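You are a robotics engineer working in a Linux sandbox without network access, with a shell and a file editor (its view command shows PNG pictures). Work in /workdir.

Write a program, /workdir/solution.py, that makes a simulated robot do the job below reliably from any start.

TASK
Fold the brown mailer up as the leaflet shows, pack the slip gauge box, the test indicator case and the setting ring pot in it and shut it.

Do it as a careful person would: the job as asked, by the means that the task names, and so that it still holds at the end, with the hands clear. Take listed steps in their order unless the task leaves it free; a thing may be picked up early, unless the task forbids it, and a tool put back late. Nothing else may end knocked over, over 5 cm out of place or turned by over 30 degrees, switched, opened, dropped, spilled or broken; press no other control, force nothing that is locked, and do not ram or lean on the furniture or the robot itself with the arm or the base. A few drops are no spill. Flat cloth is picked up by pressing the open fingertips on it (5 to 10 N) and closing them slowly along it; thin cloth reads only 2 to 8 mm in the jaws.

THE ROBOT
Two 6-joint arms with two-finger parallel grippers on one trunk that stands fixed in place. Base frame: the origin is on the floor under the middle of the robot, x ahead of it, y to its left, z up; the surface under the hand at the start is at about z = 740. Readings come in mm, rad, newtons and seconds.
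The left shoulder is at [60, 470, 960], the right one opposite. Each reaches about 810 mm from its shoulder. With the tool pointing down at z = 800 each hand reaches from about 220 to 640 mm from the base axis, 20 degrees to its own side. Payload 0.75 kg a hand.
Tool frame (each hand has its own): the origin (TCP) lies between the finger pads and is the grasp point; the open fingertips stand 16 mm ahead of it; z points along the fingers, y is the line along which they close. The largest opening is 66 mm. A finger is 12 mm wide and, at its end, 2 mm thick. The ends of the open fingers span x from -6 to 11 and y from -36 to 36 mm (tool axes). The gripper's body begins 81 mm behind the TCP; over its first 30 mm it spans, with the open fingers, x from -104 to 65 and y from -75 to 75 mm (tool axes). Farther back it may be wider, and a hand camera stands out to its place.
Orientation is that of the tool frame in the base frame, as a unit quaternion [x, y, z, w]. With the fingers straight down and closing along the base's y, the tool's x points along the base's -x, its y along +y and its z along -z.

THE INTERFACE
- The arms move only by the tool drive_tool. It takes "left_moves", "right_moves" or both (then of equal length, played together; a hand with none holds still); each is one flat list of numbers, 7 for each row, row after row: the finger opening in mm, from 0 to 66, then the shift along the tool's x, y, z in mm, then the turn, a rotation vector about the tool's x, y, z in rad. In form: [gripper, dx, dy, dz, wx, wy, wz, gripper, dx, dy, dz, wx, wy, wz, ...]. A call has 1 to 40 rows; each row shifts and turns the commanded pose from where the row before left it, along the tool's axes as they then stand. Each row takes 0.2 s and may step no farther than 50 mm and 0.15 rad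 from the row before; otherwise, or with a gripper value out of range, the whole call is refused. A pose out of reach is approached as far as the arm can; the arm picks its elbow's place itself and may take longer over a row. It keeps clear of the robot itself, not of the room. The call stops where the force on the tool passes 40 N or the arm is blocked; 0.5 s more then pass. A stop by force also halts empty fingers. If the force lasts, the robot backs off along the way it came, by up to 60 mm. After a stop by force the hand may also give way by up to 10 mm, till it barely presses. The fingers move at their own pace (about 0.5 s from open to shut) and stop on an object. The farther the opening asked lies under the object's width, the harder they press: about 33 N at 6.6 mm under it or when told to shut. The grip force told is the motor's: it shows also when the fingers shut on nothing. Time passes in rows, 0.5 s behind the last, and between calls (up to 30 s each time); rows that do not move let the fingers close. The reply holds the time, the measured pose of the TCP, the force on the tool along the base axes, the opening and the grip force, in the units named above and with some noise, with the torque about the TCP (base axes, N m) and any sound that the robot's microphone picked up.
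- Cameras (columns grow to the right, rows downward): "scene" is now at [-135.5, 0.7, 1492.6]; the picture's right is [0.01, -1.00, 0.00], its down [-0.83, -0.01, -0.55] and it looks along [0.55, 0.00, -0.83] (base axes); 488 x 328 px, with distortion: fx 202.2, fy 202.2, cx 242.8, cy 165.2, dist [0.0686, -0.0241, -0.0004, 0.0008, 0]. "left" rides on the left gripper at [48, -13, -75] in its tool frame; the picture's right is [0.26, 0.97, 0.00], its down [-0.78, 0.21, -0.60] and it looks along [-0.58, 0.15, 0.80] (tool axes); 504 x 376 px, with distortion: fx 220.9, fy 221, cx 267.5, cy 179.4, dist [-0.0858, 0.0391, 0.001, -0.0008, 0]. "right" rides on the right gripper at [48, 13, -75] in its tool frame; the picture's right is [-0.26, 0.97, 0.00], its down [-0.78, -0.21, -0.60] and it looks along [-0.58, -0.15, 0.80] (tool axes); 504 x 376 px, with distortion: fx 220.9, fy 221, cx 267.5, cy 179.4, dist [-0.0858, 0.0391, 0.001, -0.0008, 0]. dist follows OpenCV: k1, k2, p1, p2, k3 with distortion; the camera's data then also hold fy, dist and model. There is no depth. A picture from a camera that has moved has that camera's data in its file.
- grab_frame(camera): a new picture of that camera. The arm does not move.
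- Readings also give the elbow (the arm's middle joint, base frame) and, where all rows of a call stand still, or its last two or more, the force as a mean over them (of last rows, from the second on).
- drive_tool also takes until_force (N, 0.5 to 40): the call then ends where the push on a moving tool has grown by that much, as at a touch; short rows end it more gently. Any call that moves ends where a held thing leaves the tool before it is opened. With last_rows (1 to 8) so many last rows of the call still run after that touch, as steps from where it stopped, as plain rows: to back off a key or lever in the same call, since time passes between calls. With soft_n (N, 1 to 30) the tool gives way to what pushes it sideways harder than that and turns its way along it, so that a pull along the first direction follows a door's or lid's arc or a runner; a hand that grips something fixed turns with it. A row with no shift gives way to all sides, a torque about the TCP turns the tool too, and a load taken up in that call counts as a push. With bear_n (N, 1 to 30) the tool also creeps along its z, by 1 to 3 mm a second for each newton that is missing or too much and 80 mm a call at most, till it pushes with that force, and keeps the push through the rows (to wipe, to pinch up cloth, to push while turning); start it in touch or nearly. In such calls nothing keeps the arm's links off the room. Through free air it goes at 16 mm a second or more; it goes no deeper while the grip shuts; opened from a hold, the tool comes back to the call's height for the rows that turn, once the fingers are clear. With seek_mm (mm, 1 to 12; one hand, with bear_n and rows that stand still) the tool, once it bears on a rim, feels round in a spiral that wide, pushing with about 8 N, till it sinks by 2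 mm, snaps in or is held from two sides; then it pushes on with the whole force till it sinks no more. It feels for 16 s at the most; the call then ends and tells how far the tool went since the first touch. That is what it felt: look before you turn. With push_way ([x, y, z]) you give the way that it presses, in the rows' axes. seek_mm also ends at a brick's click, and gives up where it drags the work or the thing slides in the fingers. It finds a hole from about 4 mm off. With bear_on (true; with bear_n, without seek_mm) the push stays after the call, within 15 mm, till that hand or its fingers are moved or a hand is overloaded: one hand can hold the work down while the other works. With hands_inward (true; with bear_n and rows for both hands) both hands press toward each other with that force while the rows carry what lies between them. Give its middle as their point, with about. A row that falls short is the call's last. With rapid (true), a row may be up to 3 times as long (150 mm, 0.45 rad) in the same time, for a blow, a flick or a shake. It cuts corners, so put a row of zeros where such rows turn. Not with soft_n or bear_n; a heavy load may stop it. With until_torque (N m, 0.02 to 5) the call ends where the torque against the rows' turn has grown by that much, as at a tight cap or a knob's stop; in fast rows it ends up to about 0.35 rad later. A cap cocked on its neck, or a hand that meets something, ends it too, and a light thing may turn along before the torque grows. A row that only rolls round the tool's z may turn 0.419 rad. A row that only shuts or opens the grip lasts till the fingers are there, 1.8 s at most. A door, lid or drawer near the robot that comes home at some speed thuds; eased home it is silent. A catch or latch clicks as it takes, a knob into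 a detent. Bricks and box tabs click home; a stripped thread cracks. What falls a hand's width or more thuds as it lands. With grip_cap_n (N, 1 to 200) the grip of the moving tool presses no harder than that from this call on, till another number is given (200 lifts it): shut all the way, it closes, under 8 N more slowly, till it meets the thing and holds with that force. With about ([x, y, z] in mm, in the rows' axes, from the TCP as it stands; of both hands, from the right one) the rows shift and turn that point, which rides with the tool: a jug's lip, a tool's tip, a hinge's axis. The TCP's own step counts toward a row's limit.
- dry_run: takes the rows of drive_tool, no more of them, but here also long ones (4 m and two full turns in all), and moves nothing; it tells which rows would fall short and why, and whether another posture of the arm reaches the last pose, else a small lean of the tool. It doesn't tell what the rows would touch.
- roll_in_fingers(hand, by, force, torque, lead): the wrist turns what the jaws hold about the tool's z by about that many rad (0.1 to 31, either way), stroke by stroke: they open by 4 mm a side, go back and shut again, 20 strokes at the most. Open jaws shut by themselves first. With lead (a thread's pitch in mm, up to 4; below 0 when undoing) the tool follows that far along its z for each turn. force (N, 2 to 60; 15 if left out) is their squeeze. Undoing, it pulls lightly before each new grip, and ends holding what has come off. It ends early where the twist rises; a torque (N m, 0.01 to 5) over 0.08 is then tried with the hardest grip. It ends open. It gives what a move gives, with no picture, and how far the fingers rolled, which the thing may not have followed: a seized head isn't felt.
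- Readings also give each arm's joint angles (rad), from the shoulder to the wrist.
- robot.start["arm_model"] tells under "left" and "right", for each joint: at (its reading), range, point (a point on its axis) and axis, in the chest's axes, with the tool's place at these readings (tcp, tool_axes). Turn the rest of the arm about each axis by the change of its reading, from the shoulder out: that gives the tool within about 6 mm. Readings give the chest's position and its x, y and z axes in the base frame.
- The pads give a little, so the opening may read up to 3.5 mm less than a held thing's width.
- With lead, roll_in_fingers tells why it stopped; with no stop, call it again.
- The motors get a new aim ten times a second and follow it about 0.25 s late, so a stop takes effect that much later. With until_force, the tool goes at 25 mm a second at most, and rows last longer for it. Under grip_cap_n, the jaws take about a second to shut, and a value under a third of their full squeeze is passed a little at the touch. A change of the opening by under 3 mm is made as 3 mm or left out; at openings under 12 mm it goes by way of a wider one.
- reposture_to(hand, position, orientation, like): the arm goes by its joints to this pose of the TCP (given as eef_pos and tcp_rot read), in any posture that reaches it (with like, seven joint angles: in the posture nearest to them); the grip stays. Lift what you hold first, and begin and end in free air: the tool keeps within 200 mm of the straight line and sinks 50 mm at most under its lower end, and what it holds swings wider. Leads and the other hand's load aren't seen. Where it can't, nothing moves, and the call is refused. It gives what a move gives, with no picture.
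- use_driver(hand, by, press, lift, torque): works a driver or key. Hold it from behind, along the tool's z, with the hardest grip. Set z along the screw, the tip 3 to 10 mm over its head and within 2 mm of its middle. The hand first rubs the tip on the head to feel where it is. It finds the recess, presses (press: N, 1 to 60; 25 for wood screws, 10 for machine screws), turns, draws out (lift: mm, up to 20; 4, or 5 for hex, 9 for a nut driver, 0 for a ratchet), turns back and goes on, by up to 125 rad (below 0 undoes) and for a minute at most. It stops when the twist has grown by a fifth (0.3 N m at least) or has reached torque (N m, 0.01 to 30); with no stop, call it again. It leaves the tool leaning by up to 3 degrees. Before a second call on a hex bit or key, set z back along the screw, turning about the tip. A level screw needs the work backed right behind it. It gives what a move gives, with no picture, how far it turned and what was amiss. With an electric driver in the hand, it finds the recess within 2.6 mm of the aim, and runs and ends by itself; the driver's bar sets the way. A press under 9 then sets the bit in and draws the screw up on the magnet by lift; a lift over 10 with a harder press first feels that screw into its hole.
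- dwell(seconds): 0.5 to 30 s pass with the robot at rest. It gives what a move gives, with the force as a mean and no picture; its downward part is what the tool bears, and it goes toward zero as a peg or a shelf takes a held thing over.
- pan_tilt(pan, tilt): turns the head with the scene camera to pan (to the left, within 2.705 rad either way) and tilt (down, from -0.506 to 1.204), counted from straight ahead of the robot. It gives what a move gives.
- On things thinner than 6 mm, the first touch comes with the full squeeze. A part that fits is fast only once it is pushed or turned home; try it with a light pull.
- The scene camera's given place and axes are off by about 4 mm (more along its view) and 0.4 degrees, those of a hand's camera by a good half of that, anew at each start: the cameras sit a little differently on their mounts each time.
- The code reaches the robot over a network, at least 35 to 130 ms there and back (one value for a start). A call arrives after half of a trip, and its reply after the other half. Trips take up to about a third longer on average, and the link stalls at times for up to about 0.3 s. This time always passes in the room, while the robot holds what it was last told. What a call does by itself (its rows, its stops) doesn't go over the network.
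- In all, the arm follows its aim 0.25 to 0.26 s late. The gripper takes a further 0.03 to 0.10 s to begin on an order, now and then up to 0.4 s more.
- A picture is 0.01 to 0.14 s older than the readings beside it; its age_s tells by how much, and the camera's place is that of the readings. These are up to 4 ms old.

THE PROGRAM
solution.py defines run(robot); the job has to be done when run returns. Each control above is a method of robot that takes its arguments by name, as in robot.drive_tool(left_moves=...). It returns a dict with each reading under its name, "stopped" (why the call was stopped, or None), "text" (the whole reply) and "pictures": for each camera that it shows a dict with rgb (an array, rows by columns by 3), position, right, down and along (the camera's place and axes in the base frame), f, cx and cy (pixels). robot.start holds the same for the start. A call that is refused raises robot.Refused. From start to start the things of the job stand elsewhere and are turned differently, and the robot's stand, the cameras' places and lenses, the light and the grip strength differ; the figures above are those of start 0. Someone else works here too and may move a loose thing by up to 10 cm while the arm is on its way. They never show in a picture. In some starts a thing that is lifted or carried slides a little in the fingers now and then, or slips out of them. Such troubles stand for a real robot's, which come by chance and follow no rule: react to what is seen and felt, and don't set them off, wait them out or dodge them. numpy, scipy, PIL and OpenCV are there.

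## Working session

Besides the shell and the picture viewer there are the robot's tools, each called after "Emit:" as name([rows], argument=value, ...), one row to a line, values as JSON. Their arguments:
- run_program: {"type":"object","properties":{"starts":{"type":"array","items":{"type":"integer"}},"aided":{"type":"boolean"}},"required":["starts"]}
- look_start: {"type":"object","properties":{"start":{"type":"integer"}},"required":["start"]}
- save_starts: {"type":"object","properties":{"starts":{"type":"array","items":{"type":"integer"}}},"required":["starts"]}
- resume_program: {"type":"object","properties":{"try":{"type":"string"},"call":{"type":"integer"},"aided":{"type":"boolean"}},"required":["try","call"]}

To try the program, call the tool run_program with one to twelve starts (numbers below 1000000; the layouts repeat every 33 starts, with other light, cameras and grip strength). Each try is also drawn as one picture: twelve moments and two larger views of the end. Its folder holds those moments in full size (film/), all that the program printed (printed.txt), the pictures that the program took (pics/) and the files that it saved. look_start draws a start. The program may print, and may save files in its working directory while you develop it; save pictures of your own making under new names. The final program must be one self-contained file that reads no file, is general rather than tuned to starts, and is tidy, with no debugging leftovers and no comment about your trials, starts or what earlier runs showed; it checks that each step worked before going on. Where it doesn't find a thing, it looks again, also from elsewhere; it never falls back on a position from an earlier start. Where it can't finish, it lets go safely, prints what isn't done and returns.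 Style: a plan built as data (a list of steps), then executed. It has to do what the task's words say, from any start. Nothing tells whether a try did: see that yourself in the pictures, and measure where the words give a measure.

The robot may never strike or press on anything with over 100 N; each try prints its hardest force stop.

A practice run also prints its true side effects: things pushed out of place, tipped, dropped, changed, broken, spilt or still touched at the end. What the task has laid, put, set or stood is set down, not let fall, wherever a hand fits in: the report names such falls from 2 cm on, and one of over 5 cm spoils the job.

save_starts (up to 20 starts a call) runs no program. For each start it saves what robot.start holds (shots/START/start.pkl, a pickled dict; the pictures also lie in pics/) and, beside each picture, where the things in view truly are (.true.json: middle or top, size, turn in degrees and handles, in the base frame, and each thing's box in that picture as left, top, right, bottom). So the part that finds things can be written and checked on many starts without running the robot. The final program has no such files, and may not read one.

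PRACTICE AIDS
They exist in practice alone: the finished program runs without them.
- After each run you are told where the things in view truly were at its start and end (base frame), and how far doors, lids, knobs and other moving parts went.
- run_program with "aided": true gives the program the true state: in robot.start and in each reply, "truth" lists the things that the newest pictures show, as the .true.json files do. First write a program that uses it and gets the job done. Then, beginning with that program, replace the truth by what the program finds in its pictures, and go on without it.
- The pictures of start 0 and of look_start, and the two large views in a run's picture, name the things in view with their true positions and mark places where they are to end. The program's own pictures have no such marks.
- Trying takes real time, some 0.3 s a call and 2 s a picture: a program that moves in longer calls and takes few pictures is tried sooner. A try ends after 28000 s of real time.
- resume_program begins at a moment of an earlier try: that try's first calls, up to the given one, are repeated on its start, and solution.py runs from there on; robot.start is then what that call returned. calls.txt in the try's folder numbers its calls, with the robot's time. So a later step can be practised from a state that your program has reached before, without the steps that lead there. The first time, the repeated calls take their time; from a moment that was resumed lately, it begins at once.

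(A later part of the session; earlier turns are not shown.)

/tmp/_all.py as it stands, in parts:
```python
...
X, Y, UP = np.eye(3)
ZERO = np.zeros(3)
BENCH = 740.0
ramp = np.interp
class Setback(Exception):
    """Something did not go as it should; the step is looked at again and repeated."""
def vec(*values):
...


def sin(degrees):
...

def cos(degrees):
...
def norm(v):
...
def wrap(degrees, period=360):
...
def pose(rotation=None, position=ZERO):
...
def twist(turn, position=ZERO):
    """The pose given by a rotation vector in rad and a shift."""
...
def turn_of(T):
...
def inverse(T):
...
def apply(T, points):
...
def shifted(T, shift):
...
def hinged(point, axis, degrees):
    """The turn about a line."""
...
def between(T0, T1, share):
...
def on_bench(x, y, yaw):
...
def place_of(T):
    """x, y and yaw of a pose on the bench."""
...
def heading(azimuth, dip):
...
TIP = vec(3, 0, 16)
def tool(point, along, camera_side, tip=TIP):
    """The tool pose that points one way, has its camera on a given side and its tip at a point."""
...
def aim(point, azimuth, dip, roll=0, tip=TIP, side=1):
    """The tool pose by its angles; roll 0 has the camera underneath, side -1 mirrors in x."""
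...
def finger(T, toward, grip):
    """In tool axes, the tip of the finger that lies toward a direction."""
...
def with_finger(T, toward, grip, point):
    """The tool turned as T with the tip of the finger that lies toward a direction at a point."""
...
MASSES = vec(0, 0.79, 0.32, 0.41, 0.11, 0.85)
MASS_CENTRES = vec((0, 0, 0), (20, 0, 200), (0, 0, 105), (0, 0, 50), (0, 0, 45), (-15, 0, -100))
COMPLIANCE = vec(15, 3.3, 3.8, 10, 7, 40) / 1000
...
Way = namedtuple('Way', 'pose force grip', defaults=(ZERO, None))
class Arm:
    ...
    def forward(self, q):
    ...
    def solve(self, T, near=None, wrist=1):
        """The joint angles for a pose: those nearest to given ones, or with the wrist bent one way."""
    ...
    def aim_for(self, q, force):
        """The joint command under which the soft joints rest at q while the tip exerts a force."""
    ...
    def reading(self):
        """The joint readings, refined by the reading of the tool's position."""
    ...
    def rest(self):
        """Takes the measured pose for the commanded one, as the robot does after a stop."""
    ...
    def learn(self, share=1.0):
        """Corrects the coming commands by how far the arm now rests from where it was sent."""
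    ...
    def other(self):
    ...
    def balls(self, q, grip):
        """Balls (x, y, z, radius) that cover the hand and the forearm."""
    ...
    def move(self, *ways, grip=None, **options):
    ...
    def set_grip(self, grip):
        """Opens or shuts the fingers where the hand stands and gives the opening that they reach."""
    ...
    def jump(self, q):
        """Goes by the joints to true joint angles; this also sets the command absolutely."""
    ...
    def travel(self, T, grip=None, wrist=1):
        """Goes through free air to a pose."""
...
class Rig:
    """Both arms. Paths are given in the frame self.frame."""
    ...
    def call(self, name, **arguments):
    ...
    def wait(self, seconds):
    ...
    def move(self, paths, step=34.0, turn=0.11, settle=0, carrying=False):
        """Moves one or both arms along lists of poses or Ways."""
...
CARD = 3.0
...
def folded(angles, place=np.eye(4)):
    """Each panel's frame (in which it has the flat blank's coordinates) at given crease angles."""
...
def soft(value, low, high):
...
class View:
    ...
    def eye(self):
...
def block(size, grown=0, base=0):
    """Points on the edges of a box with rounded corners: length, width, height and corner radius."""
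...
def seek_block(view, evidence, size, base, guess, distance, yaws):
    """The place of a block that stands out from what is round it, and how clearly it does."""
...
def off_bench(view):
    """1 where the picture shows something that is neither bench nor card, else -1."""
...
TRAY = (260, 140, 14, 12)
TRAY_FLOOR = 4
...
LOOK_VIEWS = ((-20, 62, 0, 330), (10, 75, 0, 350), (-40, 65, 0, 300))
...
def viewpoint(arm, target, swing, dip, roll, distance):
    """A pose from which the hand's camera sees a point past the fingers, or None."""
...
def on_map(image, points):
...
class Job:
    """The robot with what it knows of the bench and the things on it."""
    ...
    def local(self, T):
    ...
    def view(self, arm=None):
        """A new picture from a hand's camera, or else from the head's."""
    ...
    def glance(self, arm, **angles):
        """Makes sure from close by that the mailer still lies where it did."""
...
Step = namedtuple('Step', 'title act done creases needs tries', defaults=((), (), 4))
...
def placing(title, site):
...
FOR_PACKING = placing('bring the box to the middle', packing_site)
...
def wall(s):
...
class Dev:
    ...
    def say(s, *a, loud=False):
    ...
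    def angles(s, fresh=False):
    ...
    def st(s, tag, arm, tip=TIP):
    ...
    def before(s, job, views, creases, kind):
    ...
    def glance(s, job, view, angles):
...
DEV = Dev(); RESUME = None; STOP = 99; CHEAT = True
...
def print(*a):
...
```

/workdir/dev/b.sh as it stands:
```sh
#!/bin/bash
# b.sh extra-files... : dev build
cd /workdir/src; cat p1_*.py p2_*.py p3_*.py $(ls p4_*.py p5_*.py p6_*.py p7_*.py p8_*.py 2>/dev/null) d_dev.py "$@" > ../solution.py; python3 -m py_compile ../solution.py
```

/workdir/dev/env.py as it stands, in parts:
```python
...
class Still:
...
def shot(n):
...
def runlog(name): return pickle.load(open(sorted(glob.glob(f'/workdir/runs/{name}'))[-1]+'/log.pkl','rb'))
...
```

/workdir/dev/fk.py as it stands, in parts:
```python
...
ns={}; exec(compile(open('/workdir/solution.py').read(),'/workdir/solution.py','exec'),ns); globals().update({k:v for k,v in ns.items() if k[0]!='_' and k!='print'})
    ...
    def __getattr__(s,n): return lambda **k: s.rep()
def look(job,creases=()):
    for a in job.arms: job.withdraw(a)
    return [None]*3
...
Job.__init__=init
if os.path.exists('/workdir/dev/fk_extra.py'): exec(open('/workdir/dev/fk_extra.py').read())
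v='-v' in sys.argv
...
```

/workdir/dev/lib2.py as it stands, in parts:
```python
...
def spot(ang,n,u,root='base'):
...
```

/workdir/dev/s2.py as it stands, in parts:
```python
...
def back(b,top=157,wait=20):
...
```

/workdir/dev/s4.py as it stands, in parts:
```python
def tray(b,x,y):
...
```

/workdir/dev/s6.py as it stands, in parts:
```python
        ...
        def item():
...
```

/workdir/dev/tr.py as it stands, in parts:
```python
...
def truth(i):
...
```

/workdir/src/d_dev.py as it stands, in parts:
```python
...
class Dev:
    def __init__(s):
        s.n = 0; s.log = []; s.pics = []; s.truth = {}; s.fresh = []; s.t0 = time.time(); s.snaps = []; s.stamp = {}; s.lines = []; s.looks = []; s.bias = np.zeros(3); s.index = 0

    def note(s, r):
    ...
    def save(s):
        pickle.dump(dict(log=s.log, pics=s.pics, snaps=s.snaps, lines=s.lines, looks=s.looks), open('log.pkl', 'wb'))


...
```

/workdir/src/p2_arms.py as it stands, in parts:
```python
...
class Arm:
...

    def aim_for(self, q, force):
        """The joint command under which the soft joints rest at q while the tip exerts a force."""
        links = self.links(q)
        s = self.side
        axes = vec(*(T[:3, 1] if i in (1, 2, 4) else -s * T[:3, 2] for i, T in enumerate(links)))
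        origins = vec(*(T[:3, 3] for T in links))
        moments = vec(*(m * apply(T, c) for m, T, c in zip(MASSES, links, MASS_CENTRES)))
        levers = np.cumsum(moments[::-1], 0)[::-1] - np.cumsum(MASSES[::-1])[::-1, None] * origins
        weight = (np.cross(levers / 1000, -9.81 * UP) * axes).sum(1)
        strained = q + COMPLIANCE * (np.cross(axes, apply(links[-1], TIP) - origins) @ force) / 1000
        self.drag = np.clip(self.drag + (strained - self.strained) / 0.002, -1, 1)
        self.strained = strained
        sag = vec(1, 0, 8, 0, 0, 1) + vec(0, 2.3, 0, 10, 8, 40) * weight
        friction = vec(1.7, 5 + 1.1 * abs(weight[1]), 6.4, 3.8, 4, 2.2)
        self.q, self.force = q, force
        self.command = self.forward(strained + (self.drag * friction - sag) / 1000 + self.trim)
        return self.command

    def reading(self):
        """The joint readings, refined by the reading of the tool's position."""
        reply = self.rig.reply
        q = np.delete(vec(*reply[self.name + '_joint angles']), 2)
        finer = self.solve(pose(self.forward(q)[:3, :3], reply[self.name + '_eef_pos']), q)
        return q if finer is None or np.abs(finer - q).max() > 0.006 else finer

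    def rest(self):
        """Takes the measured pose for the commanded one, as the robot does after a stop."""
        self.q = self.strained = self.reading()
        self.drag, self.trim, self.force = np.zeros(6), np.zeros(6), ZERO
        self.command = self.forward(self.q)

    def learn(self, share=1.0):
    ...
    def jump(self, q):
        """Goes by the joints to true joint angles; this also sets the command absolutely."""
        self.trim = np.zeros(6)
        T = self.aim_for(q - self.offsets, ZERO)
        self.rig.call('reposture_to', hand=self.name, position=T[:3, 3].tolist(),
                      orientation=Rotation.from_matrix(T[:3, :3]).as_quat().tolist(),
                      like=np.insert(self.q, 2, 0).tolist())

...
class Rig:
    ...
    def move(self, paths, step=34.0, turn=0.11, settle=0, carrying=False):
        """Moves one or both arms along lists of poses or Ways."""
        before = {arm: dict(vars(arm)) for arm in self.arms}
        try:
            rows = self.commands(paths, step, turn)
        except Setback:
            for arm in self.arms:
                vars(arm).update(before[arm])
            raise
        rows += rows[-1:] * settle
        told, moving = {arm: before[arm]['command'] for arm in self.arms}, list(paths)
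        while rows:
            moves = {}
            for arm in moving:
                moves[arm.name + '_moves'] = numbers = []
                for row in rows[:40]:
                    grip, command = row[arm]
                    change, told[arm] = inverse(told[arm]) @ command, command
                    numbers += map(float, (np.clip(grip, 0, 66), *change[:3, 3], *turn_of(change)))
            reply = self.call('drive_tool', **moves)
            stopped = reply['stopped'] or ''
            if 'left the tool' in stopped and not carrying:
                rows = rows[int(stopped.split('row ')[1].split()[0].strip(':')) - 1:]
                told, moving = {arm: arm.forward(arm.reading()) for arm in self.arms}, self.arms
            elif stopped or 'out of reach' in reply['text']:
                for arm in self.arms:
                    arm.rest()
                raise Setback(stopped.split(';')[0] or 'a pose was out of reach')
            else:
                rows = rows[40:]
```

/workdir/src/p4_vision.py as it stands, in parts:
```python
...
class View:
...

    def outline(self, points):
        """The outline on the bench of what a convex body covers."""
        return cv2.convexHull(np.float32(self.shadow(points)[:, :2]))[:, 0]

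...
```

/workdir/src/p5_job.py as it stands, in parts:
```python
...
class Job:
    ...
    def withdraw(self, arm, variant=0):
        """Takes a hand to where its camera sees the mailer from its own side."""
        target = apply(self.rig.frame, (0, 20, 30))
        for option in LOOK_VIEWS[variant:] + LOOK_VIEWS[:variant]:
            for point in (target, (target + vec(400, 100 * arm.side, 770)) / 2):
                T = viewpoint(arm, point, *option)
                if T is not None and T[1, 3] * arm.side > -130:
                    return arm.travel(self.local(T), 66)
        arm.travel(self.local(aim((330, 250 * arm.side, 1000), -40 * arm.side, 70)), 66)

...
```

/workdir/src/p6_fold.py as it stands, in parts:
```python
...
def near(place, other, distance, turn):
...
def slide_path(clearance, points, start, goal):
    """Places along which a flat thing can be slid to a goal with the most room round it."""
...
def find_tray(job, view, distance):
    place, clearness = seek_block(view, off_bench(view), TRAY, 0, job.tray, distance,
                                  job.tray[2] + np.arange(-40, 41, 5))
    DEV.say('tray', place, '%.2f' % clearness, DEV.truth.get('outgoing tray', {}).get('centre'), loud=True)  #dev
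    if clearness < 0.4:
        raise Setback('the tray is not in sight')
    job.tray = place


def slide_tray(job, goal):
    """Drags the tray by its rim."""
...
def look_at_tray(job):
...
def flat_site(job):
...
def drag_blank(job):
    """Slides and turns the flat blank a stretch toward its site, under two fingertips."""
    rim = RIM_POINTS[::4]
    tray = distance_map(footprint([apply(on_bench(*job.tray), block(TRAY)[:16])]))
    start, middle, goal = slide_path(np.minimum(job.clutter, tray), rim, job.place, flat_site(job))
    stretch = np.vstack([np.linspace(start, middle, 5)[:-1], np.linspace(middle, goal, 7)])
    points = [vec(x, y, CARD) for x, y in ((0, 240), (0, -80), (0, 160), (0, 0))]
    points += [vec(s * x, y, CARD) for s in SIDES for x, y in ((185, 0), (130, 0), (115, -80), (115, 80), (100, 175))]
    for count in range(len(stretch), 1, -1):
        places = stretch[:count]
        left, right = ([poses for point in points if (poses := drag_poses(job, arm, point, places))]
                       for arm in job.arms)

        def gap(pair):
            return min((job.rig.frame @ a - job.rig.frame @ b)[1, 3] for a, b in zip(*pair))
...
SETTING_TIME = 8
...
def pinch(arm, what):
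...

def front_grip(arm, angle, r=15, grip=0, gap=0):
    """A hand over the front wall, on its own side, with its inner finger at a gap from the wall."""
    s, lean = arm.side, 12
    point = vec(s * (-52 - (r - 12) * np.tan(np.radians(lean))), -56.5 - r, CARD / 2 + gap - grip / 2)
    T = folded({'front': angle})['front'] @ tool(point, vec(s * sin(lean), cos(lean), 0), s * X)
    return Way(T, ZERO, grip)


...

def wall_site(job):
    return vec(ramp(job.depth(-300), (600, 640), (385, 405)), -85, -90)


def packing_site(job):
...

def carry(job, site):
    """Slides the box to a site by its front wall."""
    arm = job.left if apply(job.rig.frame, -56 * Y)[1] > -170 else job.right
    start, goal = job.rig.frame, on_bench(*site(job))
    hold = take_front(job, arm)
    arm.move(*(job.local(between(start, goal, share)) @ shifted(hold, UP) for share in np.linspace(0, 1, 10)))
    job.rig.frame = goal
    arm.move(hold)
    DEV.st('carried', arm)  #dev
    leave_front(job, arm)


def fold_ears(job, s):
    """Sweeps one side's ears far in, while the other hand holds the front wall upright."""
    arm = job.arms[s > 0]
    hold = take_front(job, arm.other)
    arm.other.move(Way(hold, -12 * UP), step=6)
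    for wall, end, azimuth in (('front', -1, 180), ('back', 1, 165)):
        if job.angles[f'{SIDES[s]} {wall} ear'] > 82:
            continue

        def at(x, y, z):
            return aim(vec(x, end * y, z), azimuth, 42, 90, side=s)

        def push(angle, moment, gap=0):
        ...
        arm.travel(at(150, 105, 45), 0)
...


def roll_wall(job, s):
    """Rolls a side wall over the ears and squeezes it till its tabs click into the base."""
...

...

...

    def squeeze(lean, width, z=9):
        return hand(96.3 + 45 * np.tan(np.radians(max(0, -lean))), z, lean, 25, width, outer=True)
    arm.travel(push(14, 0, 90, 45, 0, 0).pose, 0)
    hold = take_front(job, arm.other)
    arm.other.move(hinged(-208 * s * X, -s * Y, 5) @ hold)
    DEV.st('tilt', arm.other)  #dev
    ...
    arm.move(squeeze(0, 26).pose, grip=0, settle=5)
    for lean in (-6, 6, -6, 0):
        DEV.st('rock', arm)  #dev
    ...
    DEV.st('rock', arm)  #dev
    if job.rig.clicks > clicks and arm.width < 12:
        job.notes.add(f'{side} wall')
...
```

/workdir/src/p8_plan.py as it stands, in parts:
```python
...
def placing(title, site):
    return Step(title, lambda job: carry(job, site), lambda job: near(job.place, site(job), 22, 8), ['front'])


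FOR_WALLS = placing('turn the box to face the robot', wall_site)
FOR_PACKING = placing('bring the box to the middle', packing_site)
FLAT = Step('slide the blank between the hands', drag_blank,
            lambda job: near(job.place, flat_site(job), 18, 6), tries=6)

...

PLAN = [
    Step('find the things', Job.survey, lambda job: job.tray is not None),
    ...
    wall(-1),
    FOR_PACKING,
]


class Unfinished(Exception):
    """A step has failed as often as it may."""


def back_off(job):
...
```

```bash
cd /workdir; cat > dev/drift.py <<'E'
exec(open('/workdir/dev/env.py').read())
L=runlog(sys.argv[1]); lo,hi=int(sys.argv[2]),int(sys.argv[3])
for n,name,k,r,_,_ in L['log']:
    if lo<=n<=hi and name!='grab_frame':
        extra=[l for l in r['text'].split('\n') if not re.match(r'(time_s|left_|right_|chest|head)',l)] if (re:=__import__('re')) else 0
        if r['stopped'] or len(sys.argv)>4 or name=='reposture_to': print(n,name,{a:len(b)//7 for a,b in k.items() if 'moves' in a} or k.get('hand'),r['stopped'],extra)
E
python3 dev/drift.py 070_start26 0 433 | cut -c1-250 | head -40
```

```text
1 reposture_to left None []
2 reposture_to right None []
253 drive_tool {'right_moves': 6} stopped in row 6 (right hand): the held thing left the tool; the commanded pose is now the measured one ["right joints allow a turn about the tool's z of: [0.698, -5.411]", 'stopped in row 6 (right hand): the held th
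402 drive_tool {'left_moves': 6} stopped in row 6 (left hand): the held thing left the tool; the commanded pose is now the measured one ["left joints allow a turn about the tool's z of: [5.76, -0.175]", 'stopped in row 6 (left hand): the held thing l
```

```bash
cd /workdir; cat > /tmp/b.py <<'E'
exec(open('/workdir/dev/env.py').read())
L=runlog('070_start26')
for n,name,k,r,_,_ in L['log']:
    if n in (252,253,254,255,256,257,401,402,403,404,405):
        print(n,name,r['time_s'],{a:np.reshape(b,(-1,7))[:,:4].round(1).tolist() for a,b in k.items() if 'moves' in a},[(r.get(h+'_eef_pos'),r.get(h+'_grip_width')) for h in ('left','right')])
        if r['stopped']: print([l for l in r['text'].split('\n') if 'stopped' in l])
E
python3 /tmp/b.py | cut -c1-700
```

```text
252 drive_tool 387.8 {'right_moves': [[56.2, 4.2, 4.4, 25.8], [56.2, -0.3, 0.3, 27.7]]} [([381.8, 52.0, 968.9], 66.0), ([341.4, -149.5, 774.0], 56.1)]
253 drive_tool 390.1 {'right_moves': [[50.2, -4.5, -6.5, 3.0], [44.2, 0.0, -2.5, 1.6], [35.2, 2.7, 8.4, -1.5], [26.1, -0.1, 4.8, -0.1], [17.1, -0.1, 4.8, -0.1], [8.0, -0.1, 4.8, -0.1]]} [([381.9, 52.3, 969.2], 66.0), ([354.5, -147.2, 772.4], 8.8)]
['stopped in row 6 (right hand): the held thing left the tool; the commanded pose is now the measured one']
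254 drive_tool 391.4 {'left_moves': [[66.0, -7.7, 1.2, -15.1]], 'right_moves': [[8.0, 3.1, 3.7, -2.8]]} [([382.1, 51.2, 976.5], 66.0), ([355.7, -146.8, 773.0], 8.2)]
255 drive_tool 392.7 {'right_moves': [[0.0, -0.0, 1.0, -0.0]]} [([382.1, 51.2, 976.7], 66.0), ([356.0, -146.7, 773.5], 2.0)]
256 drive_tool 394.1 {'right_moves': [[0.0, 0.0, 0.0, -0.0], [0.0, 0.0, 0.0, 0.0], [0.0, 0.0, 0.0, 0.0], [0.0, 0.0, 0.0, 0.0]]} [([382.1, 51.3, 977.0], 66.0), ([356.2, -146.5, 773.8], 2.0)]
257 drive_tool 395.1 {'right_moves': [[0.0, 0.5, 2.2, -0.2], [0.0, 0.5, 2.2, -0.4]]} [([382.3, 51.4, 977.4], 66.0), ([361.4, -144.3, 781.3], 2.0)]
401 drive_tool 677.6 {'left_moves': [[53.9, -0.7, -0.4, 27.7], [53.9, -0.2, 0.6, 27.6]]} [([344.6, -31.9, 777.5], 54.1), ([440.2, -338.1, 800.4], 0.0)]
402 drive_tool 679.9 {'left_moves': [[47.9, -3.9, 6.9, 3.9], [41.9, -0.1, 2.6, 1.5], [33.5, 2.7, -7.4, -2.4], [25.0, 0.1, -4.4, 0.1], [16.5, 0.1, -4.5, 0.1], [8.0, 0.1, -4.5, 0.1]]} [([358.9, -33.5, 778.3], 7.1), ([440.4, -338.0, 800.4], 0.0)]
['stopped in row 6 (left hand): the held thing left the tool; the commanded pose is now the measured one']
403 drive_tool 681.3 {'left_moves': [[8.0, -0.5, 0.8, -1.3]], 'right_moves': [[0.0, -0.0, -4.5, 1.2]]} [([359.0, -32.1, 775.7], 8.2), ([439.2, -339.4, 799.0], 0.0)]
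404 drive_tool 682.7 {'left_moves': [[0.0, 0.0, -1.0, 0.0]]} [([359.1, -31.6, 776.5], 2.0), ([439.5, -339.4, 799.0], 0.0)]
405 drive_tool 684.1 {'left_moves': [[0.0, -0.0, 0.0, 0.0], [0.0, 0.0, 0.0, 0.0], [0.0, 0.0, 0.0, 0.0], [0.0, 0.0, 0.0, 0.0]]} [([359.3, -31.6, 776.7], 2.0), ([439.7, -339.5, 799.0], 0.0)]
```

```bash
cd /workdir; cat > /tmp/b.py <<'E'
exec(open('/workdir/dev/env.py').read())
L=runlog('070_start26'); st,_=shot(26); rig=Rig(Still(st))
for arm in rig.arms:
    h=arm.name; C=None; out=[]; sync=None
    for n,name,k,r,_,_ in L['log']:
        if name=='reposture_to' and k['hand']==h: C=pose(Rotation.from_quat(k['orientation']).as_matrix(),k['position'])
        if name=='drive_tool' and h+'_moves' in k:
            for row in np.reshape(k[h+'_moves'],(-1,7)): C=C@twist(row[4:],row[1:4])
        if h+'_eef_pos' in r: rig.reply=r
        if name=='drive_tool' and r['stopped']:
            print(h,n,'cmd-meas at stop',C[:3,3]-r[h+'_eef_pos']); 
            if sys.argv[1]=='1': C=arm.forward(arm.reading())
        if name=='dwell' and C is not None and 200<n and k['seconds']<1:
            arm.rest(); arm.drag*=0; P=arm.aim_for(arm.reading(),ZERO); print(h,n,C[:3,3]-P[:3,3],np.degrees(turn_of(C@inverse(P))))
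E
python3 /tmp/b.py 0; echo; python3 /tmp/b.py 1
```

```text
left 211 [ 1.1 -0.2  9.9] [-0.4 -0.8 -0.6]
left 228 [-0.9  2.8  4.8] [ 0.2 -0.1 -0.5]
left 246 [-0.5  2.7  5.7] [-0.3 -0.4 -0.2]
left 253 cmd-meas at stop [ 1.3  0.4 16.9]
left 273 [-1.2  1.  17.4] [-1.  -1.7 -0.6]
left 291 [-2.1  3.9 12.8] [-0.7 -0.9 -0.3]
left 309 [-0.7  4.1 11.6] [-0.9 -0.6 -0.3]
left 331 [-1.6  1.4 16. ] [-1.  -1.4 -0.5]
left 349 [-1.   4.7 11.8] [-0.5 -0.8 -0.4]
left 376 [-1.7  4.2 12.8] [-0.7 -0.9 -0.4]
left 394 [-2.2  5.8 12.6] [-0.7 -1.1 -0.4]
left 402 cmd-meas at stop [ 3.7 -1.7 15.1]
left 427 [-3.3  6.2  7.2] [-0.7 -0.5 -0. ]
right 211 [-0.2  2.1  5.8] [ 0.5 -0.7 -0.2]
right 228 [-2.6 -0.2  1.8] [-0.1 -0.2  0.2]
right 246 [-1.6 -0.6  2.5] [ 0.1  0.  -0.2]
right 253 cmd-meas at stop [3.1 2.5 4. ]
right 273 [-2.  -1.8 -0.7] [ 0.   0.  -0.6]
right 291 [ 0.7 -0.5 -4.1] [-0.5  0.2 -0.6]
right 309 [-3.   0.4 -2.2] [ 0.   0.  -0.4]
right 331 [ 1.5 -0.   2.2] [ 0.4 -0.4 -0.8]
right 349 [-0.5 -0.1 -1.4] [-0.2  0.1 -0.6]
right 376 [-1.1  2.   4.2] [ 0.2 -0.4 -0.1]
right 394 [-2.5  1.5 -1.2] [-0.1 -0.1 -0.3]
right 402 cmd-meas at stop [ 3.2 -0.9  2.3]
right 427 [ 0.6 -1.9 -1.7] [ 0.   0.5 -0.3]

left 211 [ 1.1 -0.2  9.9] [-0.4 -0.8 -0.6]
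left 228 [-0.9  2.8  4.8] [ 0.2 -0.1 -0.5]
left 246 [-0.5  2.7  5.7] [-0.3 -0.4 -0.2]
left 253 cmd-meas at stop [ 1.3  0.4 16.9]
left 273 [-1.7 -0.1  0.1] [ 0.6 -0.3 -0.4]
left 291 [-3.   3.2 -4.9] [ 0.9  0.6 -0.1]
left 309 [-1.7  3.4 -5.2] [ 0.7  0.8 -0.2]
left 331 [-2.4  0.6 -1.4] [ 0.6  0.  -0.3]
left 349 [-2.   4.  -5.1] [ 1.1  0.6 -0.2]
left 376 [-2.7  3.6 -4.4] [ 0.9  0.5 -0.2]
left 394 [-3.2  5.1 -4.2] [ 0.9  0.4 -0.2]
left 402 cmd-meas at stop [-2.1  3.3 -3.6]
left 427 [-2.8  2.7 -6.4] [0.8 0.7 0.1]
right 211 [-0.2  2.1  5.8] [ 0.5 -0.7 -0.2]
right 228 [-2.6 -0.2  1.8] [-0.1 -0.2  0.2]
right 246 [-1.6 -0.6  2.5] [ 0.1  0.  -0.2]
right 253 cmd-meas at stop [3.1 2.5 4. ]
right 273 [-2.5 -2.1 -4.1] [-0.6  0.6 -0. ]
right 291 [ 0.4 -0.5 -7.5] [-1.1  0.8 -0.1]
right 309 [-3.4  0.2 -5.4] [-0.6  0.6  0.1]
right 331 [ 1.2  0.  -1.3] [-0.3  0.1 -0.2]
right 349 [-0.9 -0.3 -4.6] [-0.8  0.6 -0. ]
right 376 [-1.4  2.   0.7] [-0.4  0.1  0.4]
right 394 [-2.9  1.4 -4.4] [-0.7  0.5  0.3]
right 402 cmd-meas at stop [ 2.2 -2.3 -0.4]
right 427 [-1.8 -1.3 -3.5] [-0.1  1.2  0.4]
```

```bash
cd /workdir; python3 - <<'E'
def edit(p,*pairs):
    s=open(p).read()
    for a,b in zip(pairs[::2],pairs[1::2]):
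        assert s.count(a)==1,(p,a,s.count(a)); s=s.replace(a,b)
    open(p,'w').write(s)
import inspect
open('dev/ed.py','w').write('''def edit(p,*pairs):
    p='/workdir/src/'+__import__('glob').glob1('/workdir/src',p+'*')[0]; s=open(p).read()
    for a,b in zip(pairs[::2],pairs[1::2]):
        if isinstance(a,tuple):
            i=s.index(a[0]); j=s.index(a[1],i+1) if a[1] else len(s); s=s[:i]+b+s[j:]
        else:
            assert s.count(a)==1,(p,a,s.count(a)); s=s.replace(a,b)
    open(p,'w').write(s)
''')
exec(open('dev/ed.py').read())
edit('p2',('    def aim_for','    def reading'),'''    def loads(self, q, force=ZERO):
        """For each joint: its sag, its lag by friction, and how far it yields to a force at the tip."""
        links = self.links(q)
        s = self.side
        axes = vec(*(T[:3, 1] if i in (1, 2, 4) else -s * T[:3, 2] for i, T in enumerate(links)))
        origins = vec(*(T[:3, 3] for T in links))
        moments = vec(*(m * apply(T, c) for m, T, c in zip(MASSES, links, MASS_CENTRES)))
        levers = np.cumsum(moments[::-1], 0)[::-1] - np.cumsum(MASSES[::-1])[::-1, None] * origins
        weight = (np.cross(levers / 1000, -9.81 * UP) * axes).sum(1)
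        return vec(vec(1, 0, 8, 0, 0, 1) + vec(0, 2.3, 0, 10, 8, 40) * weight,
                   vec(1.7, 5 + 1.1 * abs(weight[1]), 6.4, 3.8, 4, 2.2),
                   COMPLIANCE * (np.cross(axes, apply(links[-1], TIP) - origins) @ force)) / 1000

    def aim_for(self, q, force):
        """The command under which the soft joints rest at q while the tip exerts a force."""
        sag, lag, give = self.loads(q, force)
        self.drag = np.clip(self.drag + (q + give - self.strained) / 0.002, -1, 1)
        self.q, self.force, self.strained = q, force, q + give
        self.command = self.forward(self.strained + self.drag * lag - sag + self.trim)
        return self.command

    def holding_command(self):
        """The command that the robot takes after a stop: the one that keeps the arm where it is."""
        q = self.reading()
        return self.forward(q - self.loads(q)[0])

''',
"""        self.command = self.forward(self.q)
""","""        self.command, self.adrift = self.holding_command(), True
""",
"""        self.trim = np.zeros(6)
        T = self.aim_for(q - self.offsets, ZERO)
""","""        self.trim, self.adrift = np.zeros(6), False
        T = self.aim_for(q - self.offsets, ZERO)
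""",
("        rows += rows[-1:] * settle",None),'''        rows += rows[-1:] * settle
        told, moving = {arm: before[arm]['command'] for arm in self.arms}, list(paths)
        while rows:
            moves, sent = {arm.name + '_moves': [] for arm in moving}, []
            while rows and len(sent) < 40:
                changes = {arm: inverse(told[arm]) @ rows[0][arm][1] for arm in moving}
                size = max(max(norm(T[:3, 3]) / 49, norm(turn_of(T)) / 0.145) for T in changes.values())
                for arm, change in changes.items():
                    change = between(np.eye(4), change, 1 / max(1, np.ceil(size)))
                    told[arm] = told[arm] @ change
                    numbers = (np.clip(rows[0][arm][0], 0, 66), *change[:3, 3], *turn_of(change))
                    moves[arm.name + '_moves'] += map(float, numbers)
                sent.append(rows.pop(0) if size <= 1 else rows[0])
            reply = self.call('drive_tool', **moves)
            stopped = reply['stopped'] or ''
            if 'left the tool' in stopped and not carrying:
                rows = sent[int(stopped.split('row ')[1].split()[0].strip(':')) - 1:] + rows
                told, moving = {arm: arm.holding_command() for arm in self.arms}, self.arms
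                self.left.adrift = self.right.adrift = True
            elif stopped or 'out of reach' in reply['text']:
                for arm in self.arms:
                    arm.rest()
                raise Setback(stopped.split(';')[0] or 'a pose was out of reach')
''')
edit('p4','''    def outline(self, points):''','''    def ground(self):
        """For each pixel, the point of the bench's plane that it shows."""
        v, u = np.indices(self.card.shape)
        rays = np.dstack([u, v, np.ones_like(u)]) @ np.linalg.inv(self.lens).T @ self.camera[:3, :3].T
        return self.eye + rays * (BENCH - self.eye[2]) / np.minimum(rays[..., 2:], -0.05)

    def outline(self, points):''')
edit('p5',('        for option in LOOK_VIEWS[variant:]','    def look'),'''        poses = (viewpoint(arm, point, *option) for option in LOOK_VIEWS[variant:] + LOOK_VIEWS[:variant]
                 for point in (target, (target + vec(400, 100 * arm.side, 770)) / 2))
        T = next((T for T in poses if T is not None and T[1, 3] * arm.side > -130),
                 aim((330, 250 * arm.side, 1000), -40 * arm.side, 70))
        arm.travel(self.local(T), 66)
        if arm.adrift:
            arm.jump(arm.q + arm.offsets)

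''')
edit('p6','''    place, clearness = seek_block(view, off_bench(view), TRAY, 0, job.tray, distance,
''','''    free = on_map(np.minimum(job.support, job.clutter), view.ground()) > 0
    place, clearness = seek_block(view, off_bench(view) * free, TRAY, 0, job.tray, distance,
''',
'''    start, middle, goal = slide_path(np.minimum(job.clutter, tray), rim, job.place, flat_site(job))
''','''    start, middle, goal = slide_path(np.minimum(job.clutter, tray), rim, job.place, flat_site(job))
    goal = goal + np.clip((goal - start) / 3, (-10, -10, -6), (10, 10, 6))
''',
('def front_grip(arm, angle, r=15','def wall_site'),'''def front_grip(arm, angle, r=15, out=0):
    """A hand over the front wall, on its own side."""
    s, lean = arm.side, 12
    point = vec(s * (-52 - (r - 12) * np.tan(np.radians(lean))), -56.5 - r, CARD / 2 - out)
    return folded({'front': angle})['front'] @ tool(point, vec(s * sin(lean), cos(lean), 0), s * X)


def take_front(job, arm, site):
    """Pinches the front wall, stands it upright and slides the box to a site; gives the hand's pose."""
    angle = np.clip(job.angles['front'], 80, 89)
    out = 34 * sin(max(0, angle - job.angles['front']))
    arm.travel(front_grip(arm, angle, 72, out), 32 + 1.3 * out)
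    job.glance(arm)
    arm.move(front_grip(arm, angle, 14, out))
    pinch(arm, 'the front wall')
    DEV.st('front', arm)  #dev
    hold = front_grip(arm, 90 + out / 8)
    start, goal = job.rig.frame, on_bench(*site)
    shares = np.linspace(0, 1, 2 + int(norm(job.place - site) / 12))
    arm.move(*(job.local(between(start, goal, share)) @ shifted(hold, UP) for share in shares))
    job.rig.frame = goal
    arm.move(hold)
    arm.learn(0.7)
    arm.move(hold, settle=1)
    job.angles['front'] = 89
    job.glance(arm)
    DEV.st('carried', arm)  #dev
    return arm.goal


def leave_front(job, arm):
    """Lets the front wall spring back as far as it will, and draws the hand off."""
    arm.move(arm.goal)
    if job.notes & {'left wall', 'right wall'}:
        arm.set_grip(24)
    else:
        arm.move(front_grip(arm, 80, 15, 8))
        arm.set_grip(48)
        job.angles['front'] = 52
        job.rig.frame = job.rig.frame @ pose(None, 10 * Y)
    arm.move(shifted(arm.goal, -58 * arm.goal[:3, 2]))


''',
('def carry(job','    for wall, end'),'''def carry(job, site):
    """Slides the box to a site by its front wall."""
    arm = job.left if apply(job.rig.frame, -56 * Y)[1] > -170 else job.right
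    take_front(job, arm, site(job))
    leave_front(job, arm)


def fold_ears(job, s):
    """Sweeps one side's ears far in, while the other hand holds the front wall upright."""
    arm = job.arms[s > 0]
    hold = take_front(job, arm.other, wall_site(job))
    arm.other.move(Way(hold, -12 * UP), step=6)
''',
'''def roll_wall(job, s):''','''def square_back(job, arm):
    """Nudges the back wall upright; the creases' friction keeps it so."""
    def push(angle, gap, force=0):
        frame = folded({'back': angle})['back']
        return Way(aim(apply(frame, (70, 100, -gap)), 200, 42, side=-arm.side), force * frame[:3, 2])
    arm.travel(push(job.angles['back'], 25).pose, 0)
    arm.move(push(job.angles['back'], 4), push(92, 2, 1), step=5, settle=2)
    DEV.st('square', arm)  #dev
    arm.move(push(90, 25))
    job.angles['back'] = 89


def roll_wall(job, s):''',
'''    arm.travel(push(14, 0, 90, 45, 0, 0).pose, 0)
    hold = take_front(job, arm.other)
''','''    hold = take_front(job, arm.other, wall_site(job))
    if job.angles['back'] < 86:
        arm.other.move(Way(hold, -12 * UP), step=6)
        square_back(job, arm)
        arm.other.move(hold)
    arm.travel(push(14, 0, 90, 45, 0, 0).pose, 0)
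''',
('    for lean in (-6, 6, -6, 0):',"    if job.rig.clicks > clicks"),'''    for lean in (-6, 6, -6, 6, -9, 9, -9, 9):
        DEV.st('rock', arm)  #dev
        arm.move(squeeze(lean, arm.width).pose, settle=2)
        if job.rig.clicks >= clicks + 2:
            break
    arm.move(squeeze(0, arm.width).pose)
    DEV.st('rock', arm)  #dev
''')
edit('p8',"near(job.place, site(job), 22, 8)","near(job.place, site(job), 45, 15)","tries=6)","tries=8)",
"""    FOR_PACKING,
]""","""    FOR_PACKING,
    *map(packing, ITEMS),
    Step('crease the tuck flap', fold_tuck, lambda job: job.angles['tuck'] > 38, ['lid', 'tuck'], [FOR_PACKING]),
    WINGS,
    Step('shut the lid', shut_lid, lambda job: job.angles['lid'] > 84, LID_PARTS, [FOR_PACKING, WINGS]),
    Step("clear the tray's place", push_box, lambda job: in_trays_way(job) < 5),
    Step('slide the tray back', return_tray, lambda job: near(job.tray, job.tray_home, 20, 10)),
]""",
"""PLAN = [""","""def packing(item):
    return Step(f'pack the {item.name}', lambda job: pack(job, item), lambda job: item.name in job.notes,
                needs=[FOR_PACKING])


LID_PARTS = ['lid', 'tuck', 'left wing', 'right wing']
WINGS = Step('fold the wings in and lower the lid', fold_wings,
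             lambda job: job.angles['lid'] > 30 and min(job.angles['left wing'], job.angles['right wing']) > 76,
             LID_PARTS, [FOR_PACKING], 2)
PLAN = [""",
"FOR_PACKING = placing('bring the box to the middle', packing_site)","""FOR_PACKING = Step('bring the box to the middle', lambda job: carry(job, packing_site),
                   lambda job: near(job.place, packing_site(job), 25, 8) or job.angles['lid'] > 25)""")
open('src/p7_pack.py','w').write('''

# -------------------------------------------------------------------------------------- packing it

# Its size (see block), and where and how far rolled inward it is set down in the box.
Item = namedtuple('Item', 'name size spot roll')
ITEMS = (Item('slip gauge box', (72, 42, 20, 4), (54, 3), -12),
         Item('test indicator case', (68, 46, 21, 5), (-52, 3), 12),
         Item('setting ring pot', (42, 42, 21, 21), (2, -3), 0))


def find_item(job, item, view, guess, distance):
    t = DEV.truth[item.name]; DEV.items.append((len(DEV.pics) - 1, item.name, view.camera, guess, distance, DEV.bias))  #dev
    return vec(*t['centre'][:2], t['yaw']) + DEV.bias  #dev


def pack(job, item):
    """Takes a thing from where it lies and sets it down in the box."""
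    arm, width = job.left, item.size[1]
    grasp = aim(9.5 * UP, 90, 60)

    def rolled(roll):
        return hinged(np.sign(roll) * width / 2 * X, Y, roll) @ grasp

    def over(place, turn, roll, height):
        return shifted(on_bench(*place[:2], place[2] + turn) @ hinged(12 * UP, Y, roll) @ grasp,
                       (TRAY_FLOOR + height) * UP)

    def ease(choice):
        joints = [arm.solve(over(place, *choice, height)) for height in (0, 70)]
        if min(map(arm.margin, joints)) < 0.1 or np.abs(joints[0] - joints[1]).max() > 0.8:
            return -np.inf
        room = job.rig.room(arm.balls(joints[0], 60)[8:], vec((0, 0, 0, 0)))
        return min(room, 12) - abs(choice[1]) / 4 - abs(joints[0][3]) - abs(joints[0][5])
    place = find_item(job, item, view_tray(job), job.tray, 250)
    turns = (-90, 90) if item.roll else job.tray[2] - place[2] + vec(0, 180)
    choice = max(itertools.product(turns, (0, -12, 12)), key=ease)
    arm.travel(job.local(over(place, *choice, 70)), width + 19)
    job.rig.wait(0.5)
    again = find_item(job, item, job.view(arm), place, 40)
    place = vec(*again[:2], place[2] + wrap(again[2] - place[2], 180) * bool(item.roll))
    arm.move(job.local(over(place, *choice, 20)))
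    arm.learn()
    arm.move(job.local(over(place, *choice, 0)), step=10)
    if abs(arm.set_grip(0) - width + 1) > 3.5:
        raise Setback(f'the {item.name} is not between the fingers')
    DEV.st('grip', arm)  #dev
    arm.move(job.local(over(place, *choice, 90)), carrying=True)

    def into(height, back=0, inward=0):
        return shifted(rolled(item.roll), vec(item.spot[0] + inward * np.sign(item.roll), item.spot[1] - back,
                                              CARD + height))
    arm.travel(into(80, 20, 3))
    job.glance(arm)
    if arm.width < width - 5:
        raise Setback(f'the {item.name} has slipped out')
    arm.move(into(25, 0, 3), carrying=True)
    arm.learn()
    arm.move(into(-1), step=8, carrying=True)
    DEV.st('down', arm)  #dev
    arm.set_grip(width + 5)
    arm.move(into(20, 0, 4), into(110, 30, 20))
    job.view(arm)  #dev
    DEV.say('item', apply(inverse(DEV.place()), DEV.truth[item.name]['centre']), wrap(DEV.truth[item.name]['yaw'] - place_of(DEV.place())[2] - 90, 180), DEV.truth[item.name].get('tilt'), loud=True)  #dev
    job.notes.add(item.name)


def view_tray(job):
    job.left.travel(job.local(viewpoint(job.left, vec(*job.tray[:2], BENCH), 0, 85, 0, 300)), 66)
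    job.rig.wait(0.5)
    return job.view(job.left)


# ------------------------------------------------------------------------------------- shutting it

def flap_frame(job, side, lid, y=168):
    """A frame on the crease of a wing (side -1 or 1) or the tuck flap (0): x outward, z the way it folds."""
    point = (87 * side, y, CARD / 2) if side else (5, 219, CARD / 2)
    return job.frames(lid=lid)['lid'] @ twist(np.radians(90 - 90 * side) * UP, point)


def at_flap(frame, lean, camera, u, n=0, grip=0, turn=0, force=ZERO):
    """A hand that straddles a flap from its free edge, the tip of the finger on its inside at u, n."""
    T = with_finger(tool(ZERO, vec(-cos(lean), sin(lean), 0), camera * Y), UP, grip, vec(u, 0, n))
    return Way(frame @ hinged(ZERO, -Y, turn) @ T, force, grip)


def fold_tuck(job):
    """Creases the tuck flap between the fingers, while the other hand holds the lid by its side."""
    arm, holder, lid = job.right, job.left, job.angles['lid']

    def hold(*args, **options):
        return at_flap(flap_frame(job, -1, lid, 170), 15, -1, *args, **options)

    def flap(*args, **options):
        return at_flap(flap_frame(job, 0, lid), 30, -1, *args, **options)
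    start = job.angles['tuck']
    holder.travel(hold(75, 18, 36).pose, 36)
    job.glance(holder)
    holder.move(hold(-12, 18, 36))
    pinch(holder, 'the lid')
    holder.move(hold(-12, force=-6 * UP))
    DEV.st('hold', holder)  #dev
    arm.travel(flap(62, 18, 36, start).pose, 36)
    arm.move(flap(12, 18, 36, start))
    pinch(arm, 'the tuck flap')
    job.rig.move({holder: [hold(-12, force=vec(0, 2, -6))], arm: [flap(12, turn=a) for a in np.linspace(start, 92, 8)]})
    DEV.st('p92', arm)  #dev
    job.rig.wait(5)
    arm.move(*(flap(12, turn=a) for a in (80, 65, 54)))
    arm.set_grip(30)
    arm.move(flap(70, 15, 30, 54))
    holder.move(hold(-12))
    holder.set_grip(24)
    holder.move(hold(65, 12, 24))
    job.angles['tuck'] = 52


def on_lid(job, angle, y, gap=0, force=0):
    """The right hand's shut fingers on the sloping lid, at a given y."""
    frame = job.frames(lid=angle)['lid']
    point = apply(frame, (20, 109.5, 0))
    point = point + frame[:3, 1] * (y - point[1]) / frame[1, 1] + gap * UP
    T = aim(ZERO, 190, 45)
    corner = max((vec(x, w, 16) for x in (-2, 8) for w in (-2, 2)), key=lambda c: T[:3, :3] @ c @ frame[:3, 2])
    return Way(shifted(T, point - apply(T, corner)), -force * UP)


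def fold_wings(job):
    """Creases the lid and both wings, and lowers the lid so that the wings stay inside the walls."""
    def both(path, **options):
        job.rig.move({arm: path(-arm.side) for arm in job.arms}, **options)

    def wing(s, lid, *args, y=168, lean=15, **options):
        return at_flap(flap_frame(job, s, lid, y), -lean * s, -s, *args, **options)

    def sweep(s, lid, angle, force=None):
        """The inside finger, come round to the wing's outside, wedges it toward the other finger."""
        r, d = 32, ramp(angle, (0, 45, 90, 150), (8, 4, 1.5, 2))
        u, n = r * cos(angle) + d * sin(angle), r * sin(angle) - d * cos(angle)
        if force is None:
            force = flap_frame(job, s, lid)[:3, :3] @ vec(-sin(angle), 0, cos(angle)) * 3 * soft(angle, 60, 80)
        return wing(s, lid, u, n, ramp(angle, (0, 70, 95), (10, n + 16, n + 4)), force=force, y=180, lean=22)

    def leave(s):
        return [wing(s, 46, u, n, 38, y=180, lean=22) for u, n in ((0, 30), (20, 28), (50, 28))]
    start = job.angles['lid']
    for arm in job.arms:
        arm.travel(shifted(wing(-arm.side, start, 100, 15, 30).pose, 30 * UP), 30, wrist=-1)
    job.glance(job.left)
    both(lambda s: [wing(s, start, 60, 15, 30), wing(s, start, 12, 15, 30)])
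    both(lambda s: [wing(s, start, 12)], settle=4)
    if not all(0.7 < arm.width < 4.5 for arm in job.arms):
        raise Setback('a wing is not between the fingers')
    DEV.st('pinch', job.left)  #dev
    both(lambda s: [wing(s, a, 12, force=vec(0, -soft(a, 10, 16), -5)) for a in (start, 8, 16, 24, 32, 20, 10)])
    DEV.st('L10', job.left)  #dev
    both(lambda s: [wing(s, 10, 12, turn=a) for a in (10, 20, 35, 50, 65, 80, 88)])
    DEV.st('p88', job.left)  #dev
    both(lambda s: [wing(s, 10, 12, turn=a) for a in (75, 60, 48)])
    both(lambda s: [wing(s, 10, 12, 12, 24, 48)], settle=2)
    both(lambda s: [wing(s, 10, 58, 12, 24, 48), wing(s, 10, 62, 12, 24, 20), wing(s, 10, 46, 10, 24)])
    DEV.st('off', job.left)  #dev
    both(lambda s: [sweep(s, 10, a) for a in (45, 60, 75, 90, 100, 112)])
    DEV.st('w112', job.left)  #dev
    both(lambda s: [sweep(s, a, 112, vec(-3 * s, -1, -2)) for a in (15, 25, 35, 46)])
    DEV.st('L46', job.left)  #dev
    job.angles.update({'lid': 46, 'left wing': 100, 'right wing': 100})
    job.right.move(*leave(1))
    job.right.travel(on_lid(job, 46, -5, 35).pose, 0, wrist=-1)
    job.right.move(on_lid(job, 46, -5, 0, 2), step=12)
    DEV.st('handed', job.right)  #dev
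    job.left.move(*leave(-1), shifted(leave(-1)[-1].pose, vec(-60, -30, 30)))
    job.right.move(*(on_lid(job, a, -5, 0, 3) for a in (52, 62, 72)), step=10)
    job.rig.wait(3)
    DEV.st('pushed', job.right)  #dev
    job.right.move(on_lid(job, 55, -5, 0, 1), on_lid(job, 42, -5), on_lid(job, 40, -5, 40))
    job.angles.update({'lid': 40, 'left wing': 88, 'right wing': 88})


def shut_lid(job):
    """Steers the tuck flap behind the front wall with one finger and closes the lid with the other."""
    arm, backstop = job.left, job.right
    lid, tuck = job.angles['lid'], job.angles['tuck']

    def behind(y, z, force=0):
        T = tool(ZERO, heading(180, 66) - np.tan(np.radians(12)) * Y, -Y)
        return Way(with_finger(T, -UP, 60, vec(28, y, z)), -force * UP)

    def fork(dip):
        return tool(ZERO, heading(90, dip) + 0.3 * X, -X)

    def steer(a, b, r, grip, gap=0):
        """The front finger on the tuck flap, with the lid at the angle a and the flap at b."""
        frames = job.frames(lid=a, tuck=b)
        point = apply(frames['tuck'], (0, 219 + r, -gap))
        push = ramp(b, (tuck, 92), (0, 175)) / r
        weight = max(0, ramp(a, (40, 70), (20, 220)) - push * (r + 109.5 * cos(b))) / 75 * (grip < 45)
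        force = frames['tuck'][:3, :3] @ vec(0, ramp(b, (60, 100), (-0.4, 0)), 1) * push
        T = with_finger(fork(ramp(b, (50, 105), (86, 76))), -Y, grip, point)
        return Way(shifted(T, T[:3, 2]), force + frames['lid'][:3, 2] * weight, grip)

    def close(a, grip, dip, force, gap=0):
        frame = job.frames(lid=a)['lid']
        return Way(with_finger(fork(dip), Y, grip, apply(frame, (0, 182, -gap))), force * frame[:3, 2], grip)
    backstop.travel(behind(80, 100).pose, 60)
    arm.travel(shifted(steer(lid, tuck, 32, 50, 25).pose, 20 * UP), 50)
    job.glance(arm)
    backstop.move(behind(72, 20), behind(66, 8), step=20)
    backstop.learn()
    backstop.move(behind(62, 6), behind(62, 0), behind(62, 0, 10), step=4)
    arm.move(steer(lid, tuck, 32, 50, 10))
    arm.learn()
    DEV.st('stop', backstop)  #dev
    top = max(lid + 2, 50)
    for b in np.linspace(tuck, 104, 5):
        arm.move(steer(ramp(b, (tuck, 76), (lid, top)), b, 32, 50), step=10)
        DEV.st('t%.0f' % b, arm)  #dev
        arm.learn(0.5)
    arm.move(Way(arm.goal, job.rig.frame[:3, :3].T @ arm.force), grip=38, settle=2)
    for a, b in ((52, 116), (58, 116), (64, 116), (69, 114), (73, 110)):
        if a > lid:
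            arm.move(steer(a, b, 38 * cos(a - 14) / sin(b), 38), step=10)
            DEV.st('%d/%d' % (a, b), arm)  #dev
            arm.learn(0.5)
    arm.trim = np.zeros(6)
    arm.move(close(74, 46, 76, 2.5), close(76, 56, 78, 3))
    DEV.st('away', arm)  #dev
    for a, force in ((82, 4), (87, 5), (90, 8), (90, 12)):
        arm.move(close(a, 56, 80, force), settle=2)
        DEV.st('L%d' % a, arm)  #dev
    job.rig.wait(SETTING_TIME)
    job.rig.move({arm: [close(90, 56, 80, 0), close(90, 56, 80, 0, 80)], backstop: [behind(62, 0), behind(80, 100)]})
    job.angles.update(lid=89, tuck=90)


def in_trays_way(job):
    """How far the box has to go to the right, so that the tray can come back."""
    box = apply(job.rig.frame, block((200, 116, 0, 0)))
    return box[:, 1].max() + 35 - apply(on_bench(*job.tray_home), block(TRAY))[:, 1].min()


def push_box(job):
    arm, distance = job.left, min(in_trays_way(job) + 10, 220)
    arm.travel(aim((-135, 0, 45), 0, 50), 66)
    job.glance(arm)
    arm.move(aim((-115, 0, 18), 0, 50), aim((distance - 102, 0, 18), 0, 50), step=12)
    arm.move(aim((distance - 130, 0, 50), 0, 50))
    job.rig.frame = job.rig.frame @ pose(None, distance * X)


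def return_tray(job):
    look_at_tray(job)
    slide_tray(job, job.tray_home)
    look_at_tray(job)
''')
edit('d_dev',"s.index = 0\n","s.index = 0; s.items = []\n","looks=s.looks)","looks=s.looks, items=s.items)")
open('dev/fk_extra.py','w').write('''
def _fi(job,item,view,guess,distance):
    k={'slip':-80,'test':0,'sett':80}[item.name[:4]]; return vec(*apply(on_bench(*job.tray),(k,0,0))[:2],job.tray[2]+90)
ns['find_item']=_fi; Job.view=(lambda v:lambda s,arm=None: v(s) if arm is None else None)(Job.view)
_p=ns['pack']
def pack_(job,item):
    DEV.truth[item.name]=dict(centre=(0,0,0),yaw=0); job.rig.robot.held=item.size[1]-1
    try: _p(job,item)
    finally: job.rig.robot.held=2.5
ns['pack']=pack_
''')
E
dev/b.sh; time python3 dev/fk.py 14 28 3 31 2>&1 | cut -c1-330
```

```text
14 t 147 leaf [670.   5.  -2.] tray [502.7 208.3 169.5] [335. 360. 180.] drags 1 {'back wall up:lim': 1}
     52 !! stand the back wall up: the left hand cannot follow its path
     63 !! stand the back wall up: the left hand cannot follow its path
     73 !! Stopped (stand the back wall up). Not done: stand the back wall up; turn the box to face the robot; fold the left ears in; fold the right ears in; roll the right wall and lock it; roll the left wall and lock it; bring the box to the middle; pack the slip gauge box; pack the test indicator case; pack the setting ring p
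28 t 674 leaf [750.  20.   0.] tray [432.7 255.   73.5] [390. 420.  90.] drags 2 {'back wall up:bench': -3, 'eft wall and:arms': 4, 'lip gauge bo:arms': 2}
3 t 677 leaf [ 685. -185.  -10.] tray [449.   12.3 176. ] [350. 320. 180.] drags 3 {'back wall up:bench': -4, 'ox to face t:lim': 1, 'eft wall and:arms': 4, 'lip gauge bo:arms': 2, "tray's place:arms": 2}
31 t 255 leaf [ 760. -150.    8.] tray [528.3  59.    5. ] [390. 360.   0.] drags 3 {'blank betwee:stand': 3, 'back wall up:bench': -4}
     80 !! turn the box to face the robot: the left hand cannot follow its path
     90 !! turn the box to face the robot: the left hand cannot follow its path
     100 !! turn the box to face the robot: the left hand cannot follow its path
     110 !! turn the box to face the robot: the left hand cannot follow its path
     119 !! Stopped (turn the box to face the robot). Not done: turn the box to face the robot; fold the left ears in; fold the right ears in; roll the right wall and lock it; roll the left wall and lock it; bring the box to the middle; pack the slip gauge box; pack the test indicator case; pack the setting ring pot; crease the <string>:2: DeprecationWarning: glob.glob1 is deprecated and will be removed in Python 3.15. Use glob.glob and pass a directory to its root_dir argument instead.

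real	0m16.411s
user	0m16.160s
sys	0m0.209s
```

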